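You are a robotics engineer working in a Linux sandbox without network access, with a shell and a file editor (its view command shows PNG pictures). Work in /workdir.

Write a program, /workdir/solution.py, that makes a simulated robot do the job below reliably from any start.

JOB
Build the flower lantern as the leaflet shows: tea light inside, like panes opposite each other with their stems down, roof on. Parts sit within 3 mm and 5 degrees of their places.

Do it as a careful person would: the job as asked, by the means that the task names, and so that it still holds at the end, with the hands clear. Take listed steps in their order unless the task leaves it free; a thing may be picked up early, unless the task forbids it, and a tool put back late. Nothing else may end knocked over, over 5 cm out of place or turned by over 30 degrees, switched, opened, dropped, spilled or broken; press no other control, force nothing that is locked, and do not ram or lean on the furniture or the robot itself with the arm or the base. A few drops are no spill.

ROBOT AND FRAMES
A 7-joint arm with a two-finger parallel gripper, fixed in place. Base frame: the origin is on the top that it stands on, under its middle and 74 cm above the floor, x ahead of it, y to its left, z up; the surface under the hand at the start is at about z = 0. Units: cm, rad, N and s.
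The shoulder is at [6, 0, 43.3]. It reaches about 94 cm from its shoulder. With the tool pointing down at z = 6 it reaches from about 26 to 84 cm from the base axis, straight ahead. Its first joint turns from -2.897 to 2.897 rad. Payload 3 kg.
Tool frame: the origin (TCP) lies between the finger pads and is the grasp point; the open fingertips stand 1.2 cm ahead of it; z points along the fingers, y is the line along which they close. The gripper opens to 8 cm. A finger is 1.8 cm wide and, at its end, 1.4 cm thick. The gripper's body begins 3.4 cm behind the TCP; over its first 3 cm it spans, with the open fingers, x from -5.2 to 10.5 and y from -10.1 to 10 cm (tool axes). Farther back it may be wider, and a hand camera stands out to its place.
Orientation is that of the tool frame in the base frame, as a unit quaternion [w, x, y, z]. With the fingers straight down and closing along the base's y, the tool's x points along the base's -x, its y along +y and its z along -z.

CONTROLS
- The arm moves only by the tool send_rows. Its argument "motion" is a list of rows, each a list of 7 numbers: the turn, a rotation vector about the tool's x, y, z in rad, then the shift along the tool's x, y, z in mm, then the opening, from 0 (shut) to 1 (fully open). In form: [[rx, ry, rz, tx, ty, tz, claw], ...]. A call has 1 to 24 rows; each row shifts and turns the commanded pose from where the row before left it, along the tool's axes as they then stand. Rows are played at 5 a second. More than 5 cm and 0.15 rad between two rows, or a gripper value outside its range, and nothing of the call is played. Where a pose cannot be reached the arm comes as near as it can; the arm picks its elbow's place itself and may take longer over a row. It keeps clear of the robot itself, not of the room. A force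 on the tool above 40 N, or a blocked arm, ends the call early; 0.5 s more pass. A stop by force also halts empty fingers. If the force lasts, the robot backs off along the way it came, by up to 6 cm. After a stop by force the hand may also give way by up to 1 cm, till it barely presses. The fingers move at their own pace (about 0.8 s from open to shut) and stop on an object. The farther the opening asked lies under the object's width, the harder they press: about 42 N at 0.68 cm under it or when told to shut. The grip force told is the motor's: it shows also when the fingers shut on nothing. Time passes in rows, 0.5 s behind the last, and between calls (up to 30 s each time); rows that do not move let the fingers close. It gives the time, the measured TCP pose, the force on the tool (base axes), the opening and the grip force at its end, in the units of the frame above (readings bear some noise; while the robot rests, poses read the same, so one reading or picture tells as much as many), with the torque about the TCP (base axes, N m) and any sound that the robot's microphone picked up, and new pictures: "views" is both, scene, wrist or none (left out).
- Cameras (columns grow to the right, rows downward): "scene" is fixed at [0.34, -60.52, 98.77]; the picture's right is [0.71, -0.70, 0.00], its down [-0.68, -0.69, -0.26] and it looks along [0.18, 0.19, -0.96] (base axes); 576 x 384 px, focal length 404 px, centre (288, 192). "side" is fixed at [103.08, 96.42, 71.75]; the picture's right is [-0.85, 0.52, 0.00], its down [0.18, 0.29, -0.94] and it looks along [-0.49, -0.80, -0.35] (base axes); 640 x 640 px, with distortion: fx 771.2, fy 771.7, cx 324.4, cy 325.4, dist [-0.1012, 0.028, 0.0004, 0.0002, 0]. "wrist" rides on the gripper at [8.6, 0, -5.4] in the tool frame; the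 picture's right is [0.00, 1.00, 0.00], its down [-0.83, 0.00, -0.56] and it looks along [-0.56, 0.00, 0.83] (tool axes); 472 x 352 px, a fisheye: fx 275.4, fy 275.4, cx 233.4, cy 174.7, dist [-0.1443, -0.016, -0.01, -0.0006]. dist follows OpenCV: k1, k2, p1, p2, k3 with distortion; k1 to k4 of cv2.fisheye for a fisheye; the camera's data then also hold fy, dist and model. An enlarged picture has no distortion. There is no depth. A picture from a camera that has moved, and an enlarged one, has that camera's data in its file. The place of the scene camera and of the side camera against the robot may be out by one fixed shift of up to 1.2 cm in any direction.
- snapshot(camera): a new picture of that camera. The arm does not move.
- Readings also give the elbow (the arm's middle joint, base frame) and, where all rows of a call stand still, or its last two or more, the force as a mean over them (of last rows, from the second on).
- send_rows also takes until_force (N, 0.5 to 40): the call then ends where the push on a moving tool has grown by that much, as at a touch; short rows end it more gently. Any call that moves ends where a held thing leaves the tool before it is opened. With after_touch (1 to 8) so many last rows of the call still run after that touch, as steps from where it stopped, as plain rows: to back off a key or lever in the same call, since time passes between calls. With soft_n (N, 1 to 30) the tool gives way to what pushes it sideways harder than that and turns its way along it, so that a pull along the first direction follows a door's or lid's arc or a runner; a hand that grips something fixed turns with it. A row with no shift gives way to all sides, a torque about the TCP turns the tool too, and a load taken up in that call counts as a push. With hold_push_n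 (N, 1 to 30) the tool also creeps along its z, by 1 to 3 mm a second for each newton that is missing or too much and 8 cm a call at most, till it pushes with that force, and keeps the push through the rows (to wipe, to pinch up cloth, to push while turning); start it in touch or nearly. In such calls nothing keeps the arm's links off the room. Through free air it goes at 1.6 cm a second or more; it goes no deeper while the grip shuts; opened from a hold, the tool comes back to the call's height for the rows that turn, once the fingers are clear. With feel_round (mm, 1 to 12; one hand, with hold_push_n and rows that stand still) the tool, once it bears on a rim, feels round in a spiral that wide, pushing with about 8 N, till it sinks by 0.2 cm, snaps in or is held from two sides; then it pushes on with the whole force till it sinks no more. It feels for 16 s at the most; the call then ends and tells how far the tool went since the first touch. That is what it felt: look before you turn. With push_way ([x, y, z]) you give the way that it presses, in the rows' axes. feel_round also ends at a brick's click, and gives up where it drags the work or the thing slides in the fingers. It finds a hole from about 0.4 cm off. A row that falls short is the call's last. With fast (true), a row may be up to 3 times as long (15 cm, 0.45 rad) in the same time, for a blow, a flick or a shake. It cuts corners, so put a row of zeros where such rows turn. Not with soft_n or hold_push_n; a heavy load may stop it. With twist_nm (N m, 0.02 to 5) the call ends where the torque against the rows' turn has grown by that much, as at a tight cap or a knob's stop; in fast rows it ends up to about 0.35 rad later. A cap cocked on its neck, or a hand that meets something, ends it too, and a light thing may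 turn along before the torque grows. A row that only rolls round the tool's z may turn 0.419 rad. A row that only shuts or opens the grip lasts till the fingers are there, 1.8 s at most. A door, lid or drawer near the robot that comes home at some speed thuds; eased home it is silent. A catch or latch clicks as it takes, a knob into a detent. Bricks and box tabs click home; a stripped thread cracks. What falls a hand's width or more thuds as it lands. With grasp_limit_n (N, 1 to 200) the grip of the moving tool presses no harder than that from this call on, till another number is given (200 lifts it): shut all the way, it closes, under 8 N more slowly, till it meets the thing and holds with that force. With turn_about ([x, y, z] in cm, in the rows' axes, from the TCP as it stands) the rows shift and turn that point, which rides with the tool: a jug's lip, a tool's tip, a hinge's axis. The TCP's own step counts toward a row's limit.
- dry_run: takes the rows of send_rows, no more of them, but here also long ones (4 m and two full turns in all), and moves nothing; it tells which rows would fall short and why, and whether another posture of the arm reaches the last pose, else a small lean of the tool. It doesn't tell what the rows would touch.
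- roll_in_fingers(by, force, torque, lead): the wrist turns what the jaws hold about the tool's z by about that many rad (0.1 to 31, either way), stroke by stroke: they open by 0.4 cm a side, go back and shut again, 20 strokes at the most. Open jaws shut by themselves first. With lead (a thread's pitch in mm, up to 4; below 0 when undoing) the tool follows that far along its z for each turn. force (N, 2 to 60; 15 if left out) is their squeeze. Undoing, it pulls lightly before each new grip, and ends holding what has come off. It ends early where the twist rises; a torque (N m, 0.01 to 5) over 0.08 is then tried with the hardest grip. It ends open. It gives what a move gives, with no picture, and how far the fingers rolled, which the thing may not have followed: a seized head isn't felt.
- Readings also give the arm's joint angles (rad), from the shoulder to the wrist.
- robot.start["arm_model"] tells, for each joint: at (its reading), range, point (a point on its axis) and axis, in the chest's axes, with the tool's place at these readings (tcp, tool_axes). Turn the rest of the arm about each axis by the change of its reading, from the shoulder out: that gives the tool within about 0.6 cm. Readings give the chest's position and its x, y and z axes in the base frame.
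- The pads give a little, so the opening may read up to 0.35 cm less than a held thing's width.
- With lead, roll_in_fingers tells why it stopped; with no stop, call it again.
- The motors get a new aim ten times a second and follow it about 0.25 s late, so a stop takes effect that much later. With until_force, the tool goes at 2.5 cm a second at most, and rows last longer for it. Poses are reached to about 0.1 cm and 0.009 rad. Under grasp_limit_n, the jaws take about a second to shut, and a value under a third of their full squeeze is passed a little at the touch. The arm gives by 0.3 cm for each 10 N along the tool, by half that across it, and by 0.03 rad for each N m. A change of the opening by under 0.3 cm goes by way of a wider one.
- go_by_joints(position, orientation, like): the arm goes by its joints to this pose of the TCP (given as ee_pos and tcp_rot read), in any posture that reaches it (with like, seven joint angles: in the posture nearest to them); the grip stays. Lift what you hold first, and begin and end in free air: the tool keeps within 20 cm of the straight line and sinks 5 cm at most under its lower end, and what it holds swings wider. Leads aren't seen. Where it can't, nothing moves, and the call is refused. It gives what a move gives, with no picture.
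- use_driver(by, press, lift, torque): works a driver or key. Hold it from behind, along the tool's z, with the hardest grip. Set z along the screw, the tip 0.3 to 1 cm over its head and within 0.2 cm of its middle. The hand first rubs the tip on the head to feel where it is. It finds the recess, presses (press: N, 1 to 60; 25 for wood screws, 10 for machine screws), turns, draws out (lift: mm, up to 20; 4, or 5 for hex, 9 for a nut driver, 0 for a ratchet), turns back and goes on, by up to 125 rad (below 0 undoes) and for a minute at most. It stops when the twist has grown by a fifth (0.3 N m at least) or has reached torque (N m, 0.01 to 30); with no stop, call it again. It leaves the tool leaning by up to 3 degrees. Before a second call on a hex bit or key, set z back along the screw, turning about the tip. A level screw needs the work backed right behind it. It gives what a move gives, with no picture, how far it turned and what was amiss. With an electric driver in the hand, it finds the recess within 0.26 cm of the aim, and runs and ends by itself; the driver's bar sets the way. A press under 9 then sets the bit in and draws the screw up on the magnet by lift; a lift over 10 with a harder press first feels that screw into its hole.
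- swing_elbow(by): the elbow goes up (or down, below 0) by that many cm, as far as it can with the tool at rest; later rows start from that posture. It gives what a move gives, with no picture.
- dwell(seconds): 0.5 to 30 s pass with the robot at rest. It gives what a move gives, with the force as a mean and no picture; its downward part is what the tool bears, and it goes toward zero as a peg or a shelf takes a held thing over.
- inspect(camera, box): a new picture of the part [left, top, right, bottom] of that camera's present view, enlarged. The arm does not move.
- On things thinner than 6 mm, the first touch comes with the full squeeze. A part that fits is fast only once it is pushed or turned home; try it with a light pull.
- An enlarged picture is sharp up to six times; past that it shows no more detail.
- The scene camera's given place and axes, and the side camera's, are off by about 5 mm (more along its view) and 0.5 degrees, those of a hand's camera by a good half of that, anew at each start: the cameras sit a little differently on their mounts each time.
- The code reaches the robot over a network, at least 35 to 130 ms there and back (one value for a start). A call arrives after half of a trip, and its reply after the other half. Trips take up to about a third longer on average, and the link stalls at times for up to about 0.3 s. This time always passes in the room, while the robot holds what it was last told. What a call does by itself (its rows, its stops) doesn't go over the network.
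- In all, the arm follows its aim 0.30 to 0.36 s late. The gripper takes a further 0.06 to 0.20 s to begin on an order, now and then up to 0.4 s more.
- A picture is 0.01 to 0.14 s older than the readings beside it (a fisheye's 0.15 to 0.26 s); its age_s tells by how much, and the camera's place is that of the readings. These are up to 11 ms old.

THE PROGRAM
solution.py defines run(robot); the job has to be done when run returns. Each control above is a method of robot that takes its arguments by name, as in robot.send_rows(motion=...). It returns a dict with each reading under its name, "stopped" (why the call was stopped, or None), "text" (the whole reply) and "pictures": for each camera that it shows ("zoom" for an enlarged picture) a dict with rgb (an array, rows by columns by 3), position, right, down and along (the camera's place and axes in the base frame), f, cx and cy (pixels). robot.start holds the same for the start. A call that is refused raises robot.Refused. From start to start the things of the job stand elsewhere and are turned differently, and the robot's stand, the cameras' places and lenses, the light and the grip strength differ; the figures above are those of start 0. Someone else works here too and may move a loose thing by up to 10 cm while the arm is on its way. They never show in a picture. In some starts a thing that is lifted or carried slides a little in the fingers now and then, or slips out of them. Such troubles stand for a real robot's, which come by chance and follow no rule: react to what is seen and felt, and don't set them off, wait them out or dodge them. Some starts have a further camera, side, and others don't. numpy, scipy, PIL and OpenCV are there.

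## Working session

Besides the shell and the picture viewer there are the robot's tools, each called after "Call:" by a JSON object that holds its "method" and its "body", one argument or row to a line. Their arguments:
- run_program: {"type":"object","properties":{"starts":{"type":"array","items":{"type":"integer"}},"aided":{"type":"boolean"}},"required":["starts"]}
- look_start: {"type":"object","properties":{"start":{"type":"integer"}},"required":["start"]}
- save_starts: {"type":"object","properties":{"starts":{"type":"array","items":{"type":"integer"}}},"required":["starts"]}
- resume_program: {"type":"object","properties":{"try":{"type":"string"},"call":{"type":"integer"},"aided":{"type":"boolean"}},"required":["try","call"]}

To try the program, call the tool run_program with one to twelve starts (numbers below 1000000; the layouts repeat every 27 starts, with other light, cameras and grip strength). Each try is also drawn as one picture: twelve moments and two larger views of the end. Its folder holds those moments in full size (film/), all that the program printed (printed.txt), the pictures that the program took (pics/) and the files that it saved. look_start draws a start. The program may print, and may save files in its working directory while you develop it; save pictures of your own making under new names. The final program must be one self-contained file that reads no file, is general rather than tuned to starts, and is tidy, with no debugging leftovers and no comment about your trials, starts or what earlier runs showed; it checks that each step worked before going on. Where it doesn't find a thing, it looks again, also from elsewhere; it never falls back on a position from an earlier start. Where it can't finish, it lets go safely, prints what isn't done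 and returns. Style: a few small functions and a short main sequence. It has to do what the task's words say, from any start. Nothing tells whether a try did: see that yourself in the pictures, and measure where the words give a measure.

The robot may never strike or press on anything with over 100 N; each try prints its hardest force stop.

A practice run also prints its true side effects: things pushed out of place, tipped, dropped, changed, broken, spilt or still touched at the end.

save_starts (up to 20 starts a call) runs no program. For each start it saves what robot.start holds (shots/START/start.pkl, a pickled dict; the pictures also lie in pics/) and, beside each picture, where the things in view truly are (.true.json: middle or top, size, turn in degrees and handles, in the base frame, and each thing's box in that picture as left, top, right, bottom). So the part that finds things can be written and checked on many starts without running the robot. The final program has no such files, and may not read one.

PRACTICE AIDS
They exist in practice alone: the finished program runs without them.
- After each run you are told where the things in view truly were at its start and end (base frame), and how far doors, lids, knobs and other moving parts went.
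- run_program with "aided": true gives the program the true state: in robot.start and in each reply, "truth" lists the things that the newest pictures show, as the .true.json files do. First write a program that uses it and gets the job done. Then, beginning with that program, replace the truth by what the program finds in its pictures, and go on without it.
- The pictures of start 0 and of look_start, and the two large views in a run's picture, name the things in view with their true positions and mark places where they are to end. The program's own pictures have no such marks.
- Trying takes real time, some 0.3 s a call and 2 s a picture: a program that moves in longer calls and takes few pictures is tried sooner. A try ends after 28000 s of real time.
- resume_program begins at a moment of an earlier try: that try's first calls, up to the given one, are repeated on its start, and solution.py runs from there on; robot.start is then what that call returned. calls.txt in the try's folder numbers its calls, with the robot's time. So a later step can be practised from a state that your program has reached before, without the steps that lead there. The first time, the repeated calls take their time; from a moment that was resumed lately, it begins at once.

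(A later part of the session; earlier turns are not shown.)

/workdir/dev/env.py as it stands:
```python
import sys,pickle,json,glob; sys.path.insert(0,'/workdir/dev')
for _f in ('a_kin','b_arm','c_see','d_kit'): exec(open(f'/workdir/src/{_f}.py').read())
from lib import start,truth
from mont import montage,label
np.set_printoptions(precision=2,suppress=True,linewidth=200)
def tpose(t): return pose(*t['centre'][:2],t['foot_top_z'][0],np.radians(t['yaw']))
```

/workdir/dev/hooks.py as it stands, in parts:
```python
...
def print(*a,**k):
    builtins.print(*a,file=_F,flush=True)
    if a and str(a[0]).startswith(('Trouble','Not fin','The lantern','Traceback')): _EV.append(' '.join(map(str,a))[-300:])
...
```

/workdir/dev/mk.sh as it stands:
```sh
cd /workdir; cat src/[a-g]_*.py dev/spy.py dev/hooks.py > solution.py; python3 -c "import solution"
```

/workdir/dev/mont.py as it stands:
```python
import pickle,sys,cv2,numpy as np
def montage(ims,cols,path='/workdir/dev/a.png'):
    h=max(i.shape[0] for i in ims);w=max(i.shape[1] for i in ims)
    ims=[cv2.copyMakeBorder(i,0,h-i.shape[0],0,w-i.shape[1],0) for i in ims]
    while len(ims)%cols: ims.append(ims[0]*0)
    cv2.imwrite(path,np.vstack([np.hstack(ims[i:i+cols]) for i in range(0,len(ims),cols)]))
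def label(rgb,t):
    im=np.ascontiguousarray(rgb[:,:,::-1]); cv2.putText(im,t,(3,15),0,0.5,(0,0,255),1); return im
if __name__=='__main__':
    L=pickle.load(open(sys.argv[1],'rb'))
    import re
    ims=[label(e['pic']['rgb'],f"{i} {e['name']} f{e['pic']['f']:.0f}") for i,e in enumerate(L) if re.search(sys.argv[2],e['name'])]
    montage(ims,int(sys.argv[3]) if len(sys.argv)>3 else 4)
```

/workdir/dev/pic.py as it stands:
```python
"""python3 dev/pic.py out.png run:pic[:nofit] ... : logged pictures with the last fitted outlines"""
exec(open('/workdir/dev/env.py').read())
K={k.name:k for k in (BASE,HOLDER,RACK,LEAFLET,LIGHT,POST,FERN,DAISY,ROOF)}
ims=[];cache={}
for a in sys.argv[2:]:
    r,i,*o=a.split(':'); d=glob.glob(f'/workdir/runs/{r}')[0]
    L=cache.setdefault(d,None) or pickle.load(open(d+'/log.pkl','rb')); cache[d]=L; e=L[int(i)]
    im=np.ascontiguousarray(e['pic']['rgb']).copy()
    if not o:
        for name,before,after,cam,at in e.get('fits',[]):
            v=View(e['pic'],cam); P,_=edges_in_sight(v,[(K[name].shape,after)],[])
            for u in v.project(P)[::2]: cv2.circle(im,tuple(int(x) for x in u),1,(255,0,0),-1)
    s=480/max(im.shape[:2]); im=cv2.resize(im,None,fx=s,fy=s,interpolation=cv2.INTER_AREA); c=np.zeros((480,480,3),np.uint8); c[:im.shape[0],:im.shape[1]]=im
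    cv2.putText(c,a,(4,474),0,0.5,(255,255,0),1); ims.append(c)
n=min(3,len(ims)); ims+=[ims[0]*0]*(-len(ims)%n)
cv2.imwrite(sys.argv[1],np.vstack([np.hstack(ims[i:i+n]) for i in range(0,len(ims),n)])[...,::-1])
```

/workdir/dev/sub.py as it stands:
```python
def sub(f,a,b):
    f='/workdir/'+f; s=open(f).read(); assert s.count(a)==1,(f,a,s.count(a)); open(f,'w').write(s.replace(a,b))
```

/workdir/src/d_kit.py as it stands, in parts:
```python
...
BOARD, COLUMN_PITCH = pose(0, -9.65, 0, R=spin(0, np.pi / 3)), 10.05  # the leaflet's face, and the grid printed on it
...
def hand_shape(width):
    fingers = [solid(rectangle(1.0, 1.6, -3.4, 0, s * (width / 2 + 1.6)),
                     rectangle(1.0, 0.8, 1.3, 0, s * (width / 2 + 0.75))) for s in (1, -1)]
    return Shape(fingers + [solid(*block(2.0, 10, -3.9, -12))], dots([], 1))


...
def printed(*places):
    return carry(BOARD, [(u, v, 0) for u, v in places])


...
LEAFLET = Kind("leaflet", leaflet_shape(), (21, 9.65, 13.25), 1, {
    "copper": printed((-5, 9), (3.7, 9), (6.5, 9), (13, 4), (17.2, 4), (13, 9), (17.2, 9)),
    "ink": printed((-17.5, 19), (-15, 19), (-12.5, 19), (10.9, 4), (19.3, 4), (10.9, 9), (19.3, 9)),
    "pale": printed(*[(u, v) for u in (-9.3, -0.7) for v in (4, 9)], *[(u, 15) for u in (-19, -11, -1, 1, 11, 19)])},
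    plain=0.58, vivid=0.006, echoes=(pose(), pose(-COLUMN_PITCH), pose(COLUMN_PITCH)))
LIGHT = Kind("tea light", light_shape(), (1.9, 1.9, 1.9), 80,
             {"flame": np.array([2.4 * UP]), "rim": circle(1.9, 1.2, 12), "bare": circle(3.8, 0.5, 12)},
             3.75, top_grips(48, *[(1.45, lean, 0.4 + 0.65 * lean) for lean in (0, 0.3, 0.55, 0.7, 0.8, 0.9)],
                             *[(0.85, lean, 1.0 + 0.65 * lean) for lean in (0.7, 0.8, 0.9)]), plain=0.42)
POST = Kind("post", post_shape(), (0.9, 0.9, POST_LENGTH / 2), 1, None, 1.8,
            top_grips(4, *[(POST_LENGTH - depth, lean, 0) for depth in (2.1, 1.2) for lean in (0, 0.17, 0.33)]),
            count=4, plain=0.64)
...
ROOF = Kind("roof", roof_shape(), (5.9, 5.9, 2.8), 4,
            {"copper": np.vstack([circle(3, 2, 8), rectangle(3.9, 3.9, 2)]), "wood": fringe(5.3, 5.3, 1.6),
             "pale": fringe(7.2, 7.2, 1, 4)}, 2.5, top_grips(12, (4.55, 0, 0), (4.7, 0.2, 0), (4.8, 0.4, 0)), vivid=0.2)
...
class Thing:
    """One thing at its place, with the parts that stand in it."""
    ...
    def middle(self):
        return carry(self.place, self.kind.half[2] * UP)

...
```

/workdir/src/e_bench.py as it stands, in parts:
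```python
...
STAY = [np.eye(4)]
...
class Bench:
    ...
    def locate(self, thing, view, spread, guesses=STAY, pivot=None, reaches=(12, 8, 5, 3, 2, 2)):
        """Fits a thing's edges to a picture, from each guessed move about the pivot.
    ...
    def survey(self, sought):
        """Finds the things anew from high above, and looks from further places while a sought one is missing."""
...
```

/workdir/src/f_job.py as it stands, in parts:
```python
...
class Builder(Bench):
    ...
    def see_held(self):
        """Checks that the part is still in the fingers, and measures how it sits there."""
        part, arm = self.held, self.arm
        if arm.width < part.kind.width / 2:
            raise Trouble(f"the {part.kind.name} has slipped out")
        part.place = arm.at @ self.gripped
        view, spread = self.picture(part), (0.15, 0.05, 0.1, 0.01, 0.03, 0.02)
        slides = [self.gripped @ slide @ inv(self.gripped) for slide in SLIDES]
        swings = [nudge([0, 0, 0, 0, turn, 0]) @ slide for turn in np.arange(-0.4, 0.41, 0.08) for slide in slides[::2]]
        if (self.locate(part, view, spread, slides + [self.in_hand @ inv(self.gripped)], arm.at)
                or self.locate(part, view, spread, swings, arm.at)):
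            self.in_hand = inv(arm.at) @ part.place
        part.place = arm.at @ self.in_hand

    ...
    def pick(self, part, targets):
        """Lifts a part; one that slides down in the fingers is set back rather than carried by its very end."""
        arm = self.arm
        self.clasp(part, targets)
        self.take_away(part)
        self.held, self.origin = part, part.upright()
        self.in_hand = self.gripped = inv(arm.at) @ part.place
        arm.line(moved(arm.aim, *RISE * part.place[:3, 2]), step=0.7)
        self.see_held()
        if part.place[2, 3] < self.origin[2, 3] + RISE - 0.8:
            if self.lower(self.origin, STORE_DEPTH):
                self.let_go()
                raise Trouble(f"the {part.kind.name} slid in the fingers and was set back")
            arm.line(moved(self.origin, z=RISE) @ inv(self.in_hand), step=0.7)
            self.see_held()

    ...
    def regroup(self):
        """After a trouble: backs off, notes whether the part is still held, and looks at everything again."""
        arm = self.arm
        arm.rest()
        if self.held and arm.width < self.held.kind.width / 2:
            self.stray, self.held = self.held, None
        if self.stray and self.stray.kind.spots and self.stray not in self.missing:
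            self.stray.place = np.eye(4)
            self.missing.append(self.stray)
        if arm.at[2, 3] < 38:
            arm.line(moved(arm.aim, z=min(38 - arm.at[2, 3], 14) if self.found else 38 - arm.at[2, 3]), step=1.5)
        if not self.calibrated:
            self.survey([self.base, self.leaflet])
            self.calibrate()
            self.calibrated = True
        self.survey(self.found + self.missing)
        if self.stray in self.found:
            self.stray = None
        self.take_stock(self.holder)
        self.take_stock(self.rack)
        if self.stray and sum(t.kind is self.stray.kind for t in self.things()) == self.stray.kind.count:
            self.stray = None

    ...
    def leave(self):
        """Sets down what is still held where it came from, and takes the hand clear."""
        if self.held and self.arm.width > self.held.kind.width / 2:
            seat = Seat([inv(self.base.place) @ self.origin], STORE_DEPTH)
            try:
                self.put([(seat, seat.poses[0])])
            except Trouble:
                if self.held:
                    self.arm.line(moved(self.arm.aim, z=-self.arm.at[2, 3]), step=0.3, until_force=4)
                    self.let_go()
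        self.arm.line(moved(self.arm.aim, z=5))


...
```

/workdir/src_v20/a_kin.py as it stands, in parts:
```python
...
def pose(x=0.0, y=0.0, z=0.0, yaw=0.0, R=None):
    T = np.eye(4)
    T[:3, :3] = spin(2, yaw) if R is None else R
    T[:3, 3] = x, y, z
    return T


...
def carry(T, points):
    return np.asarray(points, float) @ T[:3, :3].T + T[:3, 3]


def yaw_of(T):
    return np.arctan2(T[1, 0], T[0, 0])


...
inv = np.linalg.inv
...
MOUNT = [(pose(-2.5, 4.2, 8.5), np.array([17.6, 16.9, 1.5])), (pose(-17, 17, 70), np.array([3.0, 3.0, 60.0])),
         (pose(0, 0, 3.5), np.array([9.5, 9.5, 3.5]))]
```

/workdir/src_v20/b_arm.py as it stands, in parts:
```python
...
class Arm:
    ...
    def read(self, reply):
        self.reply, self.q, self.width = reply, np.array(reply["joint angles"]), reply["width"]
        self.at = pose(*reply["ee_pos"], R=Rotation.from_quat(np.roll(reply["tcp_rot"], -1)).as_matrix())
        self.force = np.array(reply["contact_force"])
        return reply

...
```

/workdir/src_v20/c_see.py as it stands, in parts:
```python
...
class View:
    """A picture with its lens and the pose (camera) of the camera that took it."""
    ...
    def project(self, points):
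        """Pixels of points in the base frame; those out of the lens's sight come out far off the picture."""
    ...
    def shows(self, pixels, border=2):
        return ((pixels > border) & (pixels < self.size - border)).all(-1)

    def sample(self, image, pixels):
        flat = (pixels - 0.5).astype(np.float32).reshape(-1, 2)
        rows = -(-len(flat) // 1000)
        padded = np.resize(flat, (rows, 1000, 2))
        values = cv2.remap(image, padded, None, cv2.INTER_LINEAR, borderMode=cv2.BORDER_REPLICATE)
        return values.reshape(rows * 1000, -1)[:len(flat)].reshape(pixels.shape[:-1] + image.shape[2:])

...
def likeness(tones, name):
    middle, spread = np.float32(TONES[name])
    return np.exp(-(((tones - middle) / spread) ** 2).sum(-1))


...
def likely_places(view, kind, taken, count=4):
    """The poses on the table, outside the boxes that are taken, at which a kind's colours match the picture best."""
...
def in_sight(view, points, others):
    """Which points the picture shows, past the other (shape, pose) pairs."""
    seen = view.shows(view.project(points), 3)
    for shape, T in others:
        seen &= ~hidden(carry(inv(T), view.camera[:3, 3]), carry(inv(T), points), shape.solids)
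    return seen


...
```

```bash
cd /workdir && cat > dev/held2.py <<'EOF'
import os; os.environ['OMP_NUM_THREADS']=os.environ['OPENBLAS_NUM_THREADS']='1'
exec(open('/workdir/dev/env.py').read())
for f in ('e_bench','f_job'): exec(open(f'/workdir/src/{f}.py').read())
import collections, re, multiprocessing as mp
K={k.name:k for k in (LIGHT,POST,FERN,DAISY,ROOF)}
class B(Bench):
    def __init__(s,at,w): s.at,s.w=at,w
    def hiders(s,t): return [(hand_shape(s.w),s.at)]
def one(d):
    L=pickle.load(open(d+'/log.pkl','rb')); out=[]
    pics={int(m.group(1)) for m in re.finditer(r'LOC see_held .*?pic \[(\d+)\]',open(d+'/log.txt').read())}
    for i in sorted(pics):
        name,before,after,cam,at=L[i]['fits'][0]
        if name!='post' and 'pane' not in name: continue
        key='grooved' if name=='post' else 'y pane' if 'daisy' in name else 'n pane'
        T=[t['centre'] for t in L[i]['truth'] if key in t['name']]
        if not T: continue
        b=B(at,L[i]['width']); v=View(L[i]['pic'],cam); row=[]
        hand=inv(before)@at; cen=at@inv(hand@pose(y=-hand[:2,3]@hand[:2,1]))
        t=min(T,key=lambda c:np.linalg.norm(Thing(K[name],before).middle()-c))
        if np.linalg.norm(Thing(K[name],before).middle()-t)>0.6: continue
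        for P,sy,re_ in ((before,.05,(12,8,5,3,2,2)),(cen,.05,(12,8,5,3,2,2)),(cen,.08,(12,8,5,3,2,2)),(cen,.05,(20,12,8,5,3,2,2))):
            th=Thing(K[name],P); b.locate(th,v,(0.15,sy,0.1,.01,.03,.02),STAY,at,re_); row+=[th.share,np.linalg.norm((th.middle()-t)[:2])]
        out.append((name[-4:],*row))
    return out
R=collections.defaultdict(list)
for o in mp.Pool().map(one,sorted(glob.glob('/workdir/runs/02[0-3]_*')+glob.glob('/workdir/runs/019_*'))):
    for n,*r in o: R[n].append(r)
for n,r in R.items():
    r=np.array(r)
    for k in range(4): print(n,len(r),k,'share',np.sort(r[:,2*k])[:7],'err rms %.3f max %.2f'%(np.sqrt((r[:,2*k+1]**2).mean()),r[:,2*k+1].max()))
EOF
timeout 560 python3 dev/held2.py
```

```text
post 407 0 share [0.48 0.51 0.54 0.55 0.57 0.64 0.68] err rms 0.063 max 0.16
post 407 1 share [0.78 0.79 0.8  0.8  0.81 0.82 0.82] err rms 0.060 max 0.14
post 407 2 share [0.79 0.8  0.8  0.81 0.82 0.82 0.83] err rms 0.061 max 0.15
post 407 3 share [0.79 0.79 0.79 0.8  0.8  0.81 0.82] err rms 0.061 max 0.23
pane 371 0 share [0.52 0.59 0.61 0.65 0.66 0.67 0.67] err rms 0.067 max 0.18
pane 371 1 share [0.77 0.77 0.78 0.79 0.79 0.8  0.8 ] err rms 0.063 max 0.16
pane 371 2 share [0.77 0.78 0.79 0.8  0.8  0.8  0.8 ] err rms 0.064 max 0.17
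pane 371 3 share [0.75 0.77 0.77 0.78 0.78 0.78 0.78] err rms 0.064 max 0.17
```

```bash
cd /workdir && python3 - <<'EOF'
import sys; sys.path.insert(0,'dev')
from sub import sub
sub('src/f_job.py','''        self.in_hand = self.gripped = inv(arm.at) @ part.place
''','''        hand = inv(part.place) @ arm.at
        self.in_hand = self.gripped = inv(hand @ pose(y=-hand[:2, 3] @ hand[:2, 1]))  # the fingers centre what they grip
''')
sub('src/f_job.py','''                or self.locate(part, view, spread, swings, arm.at)):''','''                or self.locate(part, view, spread, swings, arm.at) > part.kind.plain + 0.12):''')
sub('src/f_job.py','''        if not self.calibrated:
            self.survey([self.base, self.leaflet])''','''        if self.held:
            self.see_held()
        if not self.calibrated:
            self.survey([self.base, self.leaflet])''')
EOF
awk 'length>120' src/*.py; sh dev/mk.sh; grep -vE 'COLOUR' runs/023_start733494/log.txt | grep -E 'leaflet|SURVEY' | grep -vE 'NO 0\.[0-3]' | cut -c1-170 | head; grep -c 'SURVEY' runs/023_*/log.txt | head -0;  grep -H 'slid in' -B22 runs/023_start123052/log.txt runs/023_start606120/log.txt | grep -E 'see_held|PLAN_GRIP|slid|LOWER' | cut -c15-200
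```

```text
        self.in_hand = self.gripped = inv(hand @ pose(y=-hand[:2, 3] @ hand[:2, 1]))  # the fingers centre what they grip
Trouble: the leaflet isn't to be seen
LOC confirm leaflet ok 0.79 pic [13] f275 [ 52.1 -42.5  13.2] d [ 0.47  0.04 -0.01] [ 0.     0.    -0.014] ERR [-0.02 -0.36 -0.06] yaw 0.2 tilt 0
LOC confirm leaflet ok 0.82 pic [18] f110 [ 52.1 -42.4  13.4] d [-0.1   0.06  0.2 ] [ 0.  0. -0.] ERR [ 0.03 -0.25  0.14] yaw 0.2 tilt 0
SURVEY missing ['roof']
LOC confirm leaflet ok 0.81 pic [22] f275 [ 52.3 -42.3  13.2] d [-0.03  0.18 -0.  ] [ 0.     0.    -0.002] ERR [ 0.21 -0.21 -0.05] yaw 0.1 tilt 0
LOC confirm leaflet ok 0.83 pic [23] f110 [ 52.4 -42.3  13.6] d [-0.06  0.09  0.33] [0.    0.    0.003] ERR [ 0.29 -0.15  0.27] yaw 0.3 tilt 0
LOC confirm leaflet ok 0.80 pic [28] f275 [ 52.2 -42.2  13.4] d [-0.11 -0.17  0.13] [ 0.     0.    -0.004] ERR [ 0.11 -0.06  0.08] yaw 0.0 tilt 0
LOC confirm leaflet ok 0.82 pic [29] f182 [ 52.3 -42.1  13.5] d [-0.1   0.05  0.15] [ 0.     0.    -0.002] ERR [0.16 0.05 0.24] yaw -0.1 tilt 0
SURVEY missing []
123052/log.txt-PLAN_GRIP post h 10.2 lean -0.17 q [ 0.12  0.26  0.14  2.77  2.66 -0.29 -0.13]
123052/log.txt-LOC see_held post ok 0.90 pic [40] f318 [24.7 -1.   9.6] d [ 0.03  0.01 -1.97] [ 0.001  0.009 -0.001] ERR [-0.07 -0.05 -0.08] yaw -0.0 tilt 0
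123052/log.txt-LOWER True post [-0.13 -0.03 -0.07] yaw -0.1 up [ 0.002 -0.003]
123052/log.txt:Trouble: the post slid in the fingers and was set back
123052/log.txt-LOC see_held post ok 0.90 pic [61] f321 [21.  -5.6  9.7] d [-0.06 -0.06 -1.81] [-0.002  0.007  0.004] ERR [-0.02  0.04  0.01] yaw 0.3 tilt 0
123052/log.txt-LOWER True post [-0.1  -0.01  0.  ] yaw 0.2 up [-0.    -0.003]
123052/log.txt:Trouble: the post slid in the fingers and was set back
606120/log.txt-PLAN_GRIP fern pane h 8.5 lean 0.00 q [-0.47  0.76 -0.01  1.75  0.01  0.63 -2.77]
606120/log.txt-LOC see_held fern pane ok 0.88 pic [48] f301 [ 64.7 -30.2   8.9] d [ 0.04  0.01 -1.47] [-0.004  0.003  0.011] ERR [-0.   -0.01  0.06] yaw 0.7 tilt 0
606120/log.txt-LOWER True fern pane [-0.01 -0.01  0.1 ] yaw 0.1 up [0.003 0.003]
606120/log.txt:Trouble: the fern pane slid in the fingers and was set back
606120/log.txt-READ_FLOWER True daisy pane [ 67.9 -27.2   6. ]
606120/log.txt-PLAN_GRIP fern pane h 8.5 lean 0.00 q [-0.43  0.76 -0.04  1.75  0.05  0.63  0.35]
606120/log.txt-LOC see_held fern pane ok 0.84 pic [59] f303 [ 64.7 -29.9   8.7] d [-0.11 -0.   -1.74] [-0.002  0.005  0.   ] ERR [ 0.06 -0.03 -0.13] yaw -0.3 tilt 0
606120/log.txt-LOWER True fern pane [-0.    0.04 -0.11] yaw 0.0 up [ 0.003 -0.001]
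606120/log.txt:Trouble: the fern pane slid in the fingers and was set back
```

```bash
cd /workdir && python3 - <<'EOF'
import sys; sys.path.insert(0,'dev')
from sub import sub
sub('src/f_job.py','  # the fingers centre what they grip','  # the fingers centre it')
EOF
sh dev/mk.sh; python3 dev/pic.py pics/a1.png $(for i in 0 1 2 3 4 5 6 7 8 9 10 11; do echo 023_start733494:$i:n; done); python3 -c "
import cv2; im=cv2.imread('/workdir/pics/a1.png'); import numpy as np
t=[im[r*480:r*480+360,c*480:c*480+480] for r in range(4) for c in range(3)]
im=np.vstack([np.hstack(t[i:i+4]) for i in (0,4,8)]); cv2.imwrite('/workdir/pics/a1.png',cv2.resize(im,None,fx=.7,fy=.7,interpolation=cv2.INTER_AREA))"; sed -n '1,/Trouble/p' runs/023_start733494/log.txt | grep -E 'dwel|Trouble' | cut -c1-60
```

```text
   1 dwel 1.1 [-1.22, -54.65, 31.08] F [-0.  -0.1 -0.2] T [-
   4 dwel 6.0 [10.49, -39.4, 40.76] F [-0.1  0.1 -0.1] T [0.
   10 dwel 11.2 [4.46, -57.34, 40.77] F [-0.2  0.   0. ] T [
   14 dwel 16.2 [29.66, -43.4, 40.75] F [-0.2 -0.  -0.2] T [
   17 dwel 21.9 [35.9, -15.7, 40.8] F [ 0.1  0.1 -0.1] T [-0
   21 dwel 26.1 [55.83, -16.3, 40.82] F [-0.3 -0.  -0.1] T [
   24 dwel 30.3 [18.39, -29.38, 40.74] F [-0.1  0.   0.1] T 
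   27 dwel 33.8 [5.29, -31.83, 40.74] F [ 0.1  0.  -0. ] T [
   31 dwel 40.7 [42.82, 14.67, 40.77] F [-0.1 -0.  -0.1] T [
Trouble: the leaflet isn't to be seen
```

View /workdir/pics/a1.png

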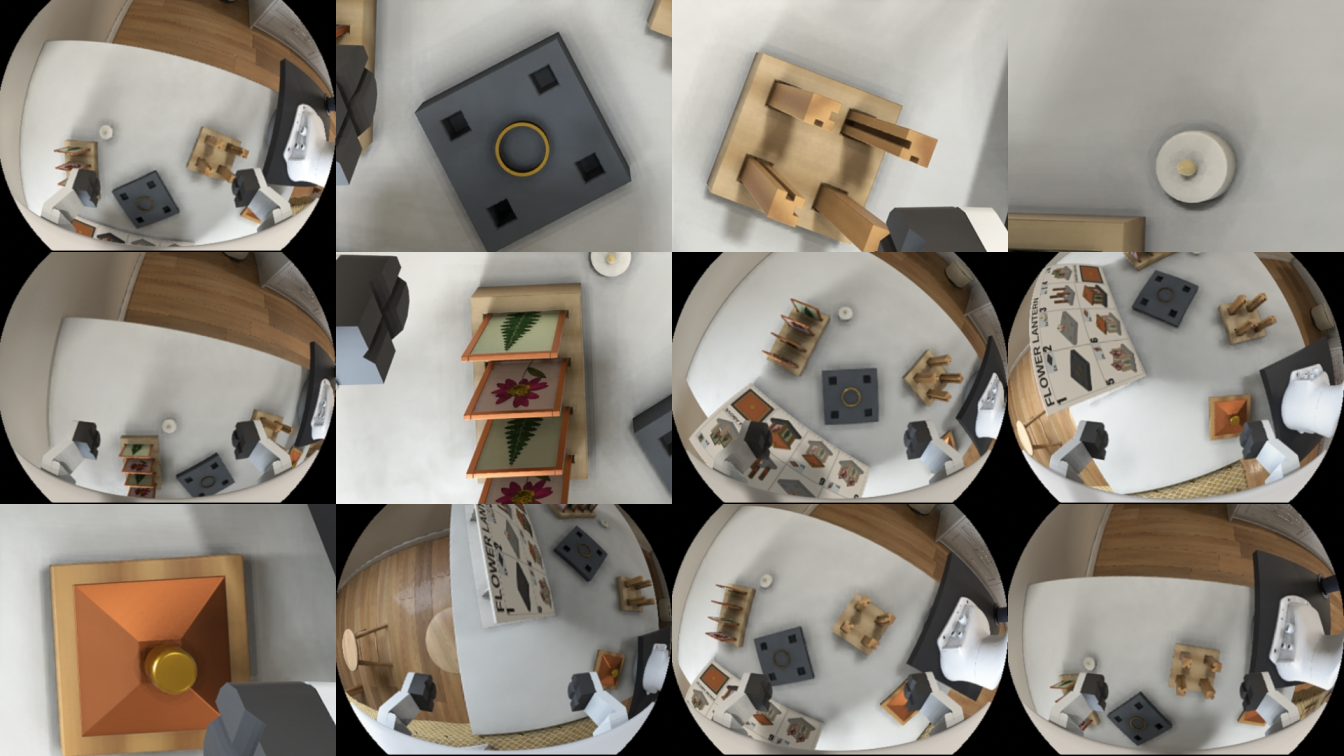

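```bash
cd /workdir && cat > dev/leaf.py <<'EOF'
import os; os.environ['OMP_NUM_THREADS']=os.environ['OPENBLAS_NUM_THREADS']='1'
exec(open('/workdir/dev/env.py').read())
import multiprocessing as mp, dataclasses
from scipy.spatial.transform import Rotation
KNOWN=pickle.load(open('/workdir/dev/layouts.pkl','rb'))
def views(d):
    L=pickle.load(open(d+'/log.pkl','rb')); out=[]; lay=int(d.split('start')[1])%27
    t=[t for e in L for t in e['truth'] or [] if 'leaflet' in t['name']] or [t for t in KNOWN[lay] if 'leaflet' in t['name']]
    T=tpose(t[0]); T[2,3]=0
    for i,e in enumerate(L[:30]):
        if e['name']!='wrist' or e['ee'][2]<37: continue
        at=pose(*e['ee'],R=Rotation.from_quat(np.roll(e['rot'],-1)).as_matrix()); v=View(e['pic'])
        if in_sight(v,carry(T,LEAFLET.shape.points),[(hand_shape(8),at)]).mean()>0.65: out.append((d[14:],i,e['pic'],T))
    return out
if not os.path.exists('/workdir/dev/leafviews.pkl'):
    pickle.dump(sum(mp.Pool().map(views,sorted(glob.glob('/workdir/runs/02[0-3]_*')+glob.glob('/workdir/runs/01[789]_*'))),[]),open('/workdir/dev/leafviews.pkl','wb'))
V=pickle.load(open('/workdir/dev/leafviews.pkl','rb'))
def rank(a):
    kind,(d,i,pic,T)=a
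    for n,P in enumerate(likely_places(View(pic),kind,MOUNT[2:],8)):
        D=inv(T)@P
        if abs(yaw_of(D))<0.17 and abs(D[1,3])<3 and min(abs(D[0,3]-s) for s in (0,10.05,-10.05))<3: return n
    return 9
if __name__=='__main__':
    r=np.array(mp.Pool().map(rank,[(LEAFLET,v) for v in V])); print(len(V),np.bincount(r)); print([(v[0],v[1]) for v,k in zip(V,r) if k>3][:12])
    # mean tones over the leaflet's face
    uu,vv=np.meshgrid(np.arange(-24,24,.25),np.arange(33,-3,-.25)); acc={n:[] for n in ('copper','ink','pale','wood','slate')}; rgb=[]
    for d,i,pic,T in V:
        v=View(pic); px=v.project(carry(T@BOARD,np.dstack([uu,vv,0*uu]))); ok=v.shows(px); tn=v.sample(v.tones,px)
        for n in acc: acc[n].append(np.where(ok,likeness(tn,n),np.nan))
        rgb.append(np.where(ok[...,None],v.sample(v.rgb,px),np.nan))
    M={n:np.nanmean(a,0) for n,a in acc.items()}; pickle.dump((uu,vv,M),open('/workdir/dev/leafmean.pkl','wb'))
    ims=[np.nanmedian(rgb,0)]+[np.dstack([M[n]*400]*3) for n in M]; ims=[np.clip(np.nan_to_num(i),0,255).astype(np.uint8) for i in ims]
    cv2.imwrite('/workdir/pics/a1.png',cv2.resize(np.vstack([np.hstack(ims[:3]),np.hstack(ims[3:])]),None,fx=2,fy=2)[...,::-1])
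EOF
timeout 570 python3 dev/leaf.py 2>&1 | tail -4
```

```text
208 [162   6   8   3   1   4   0   1   0  23]
[('017_start10000', 6), ('017_start10000', 13), ('017_start11005', 6), ('017_start3001', 14), ('017_start3001', 19), ('017_start6022', 24), ('018_start20007', 11), ('018_start20007', 20), ('018_start26012', 7), ('018_start3001', 24), ('018_start3001', 25), ('019_start31009', 15)]
```

View /workdir/pics/a1.png

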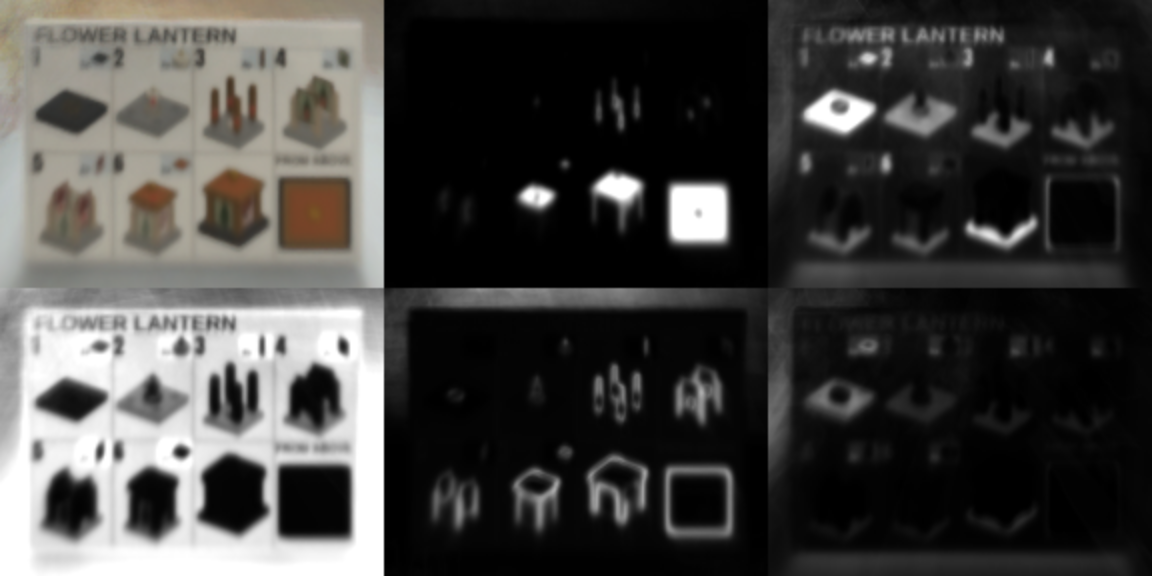

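```bash
cd /workdir && cat > dev/leaf2.py <<'EOF'
exec(open('/workdir/dev/leaf.py').read().split("if __name__")[0])
grid=lambda us,vs:[(u,v) for u in us for v in vs]
cop=[(-5,8.5),(4,9.7),(6,9.7)]+grid((13.3,17.5),(4.3,8.5))
ink=[(-17.3,19),(-15,17.7),(-12.7,19),(-7.3,18.6),(-2.8,18.6),(5,2.9),(8.3,4.6)]
pale=grid((-10,0,10),(9.5,14,23))+[(-19,14),(-19,23),(19,14.5),(-15,14.5),(15,29)]
A={'a':{"copper":printed(*cop),"ink":printed(*ink),"pale":printed(*pale)},
   'b':{"copper":printed(*cop),"ink":printed(*ink[:3]),"pale":printed(*pale)},
   'c':{"copper":printed(*cop),"ink":printed(*ink[:5]),"pale":printed(*grid((-10,0,10),(9.5,14.5,23)),*grid((-15,-5,5,15),(14.7,)),*grid((-5,5,15),(0.7,)))},
   }
for n,s in A.items():
    k=dataclasses.replace(LEAFLET,spots=s); r=np.array(mp.Pool().map(rank,[(k,v) for v in V])); print(n,np.bincount(r),flush=True)
EOF
timeout 570 python3 dev/leaf2.py 2>&1 | tail -4
```

```text
a [181   3   2   1   1   1   1   1   0  17]
b [170   6   3   1   1   2   2   2   0  21]
c [177   4   2   1   4   1   1   0   0  18]
```

```bash
cd /workdir && python3 - <<'EOF'
import sys; sys.path.insert(0,'dev')
from sub import sub
s=open('src/d_kit.py').read()
a=s.index('    "copper": printed('); b=s.index('    plain=0.58, vivid')
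s=s[:a]+'''    "copper": printed((-5, 8.5), (4, 9.7), (6, 9.7), (13.3, 4.3), (13.3, 8.5), (17.5, 4.3), (17.5, 8.5)),
    "ink": printed((-17.3, 19), (-15, 17.7), (-12.7, 19), (-7.3, 18.6), (-2.8, 18.6), (5, 2.9), (8.3, 4.6)),
    "pale": printed(*[(u, v) for u in (-10, 0, 10) for v in (9.5, 14, 23)], (-19, 14), (-19, 23), (19, 14.5), (15, 29))},
'''.replace('(-19, 14), (-19, 23), (19, 14.5), (15, 29))},','(-19, 14), (19, 14.5), (15, 29))},')+s[b:]
open('src/d_kit.py','w').write(s)
EOF
awk 'length>120' src/*.py; cat > dev/leaf2.py <<'EOF'
exec(open('/workdir/dev/leaf.py').read().split("if __name__")[0])
r=np.array(mp.Pool().map(rank,[(LEAFLET,v) for v in V])); print(np.bincount(r))
for v,k in zip(V,r):
    if k>3 or '733494' in v[0]:
        c=inv(v[3]@BOARD)@View(v[2]).camera; e=c[:3,3]-[0,15,0]; print(v[0],v[1],k,'elev %.0f'%np.degrees(np.arcsin(e[2]/np.linalg.norm(e))),end='; ')
EOF
python3 dev/leaf2.py
```

```text
[181   3   2   2   0   1   2   1   0  16]
017_start10000 6 9 elev 18; 017_start10000 13 9 elev 16; 017_start3001 14 9 elev -1; 017_start3001 19 9 elev -12; 017_start6022 24 9 elev 2; 018_start3001 24 5 elev 22; 019_start31009 15 9 elev 14; 019_start32021 21 7 elev 17; 020_start42518 21 9 elev 18; 020_start42518 22 6 elev 18; 020_start48517 15 9 elev 14; 021_start10 17 9 elev 21; 021_start54009 6 9 elev 2; 021_start54021 13 9 elev 1; 022_start10 17 9 elev 21; 022_start41503 13 9 elev 9; 022_start55090 11 9 elev 13; 023_start182195 24 6 elev 20; 023_start182195 25 9 elev 20; 023_start452977 18 9 elev 17; 023_start733494 7 1 elev 41; 023_start733494 13 0 elev 58; 023_start733494 22 0 elev 59; 023_start733494 28 0 elev 54; 
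```

```bash
cd /workdir && sh dev/mk.sh
```

```text
(no output)
```

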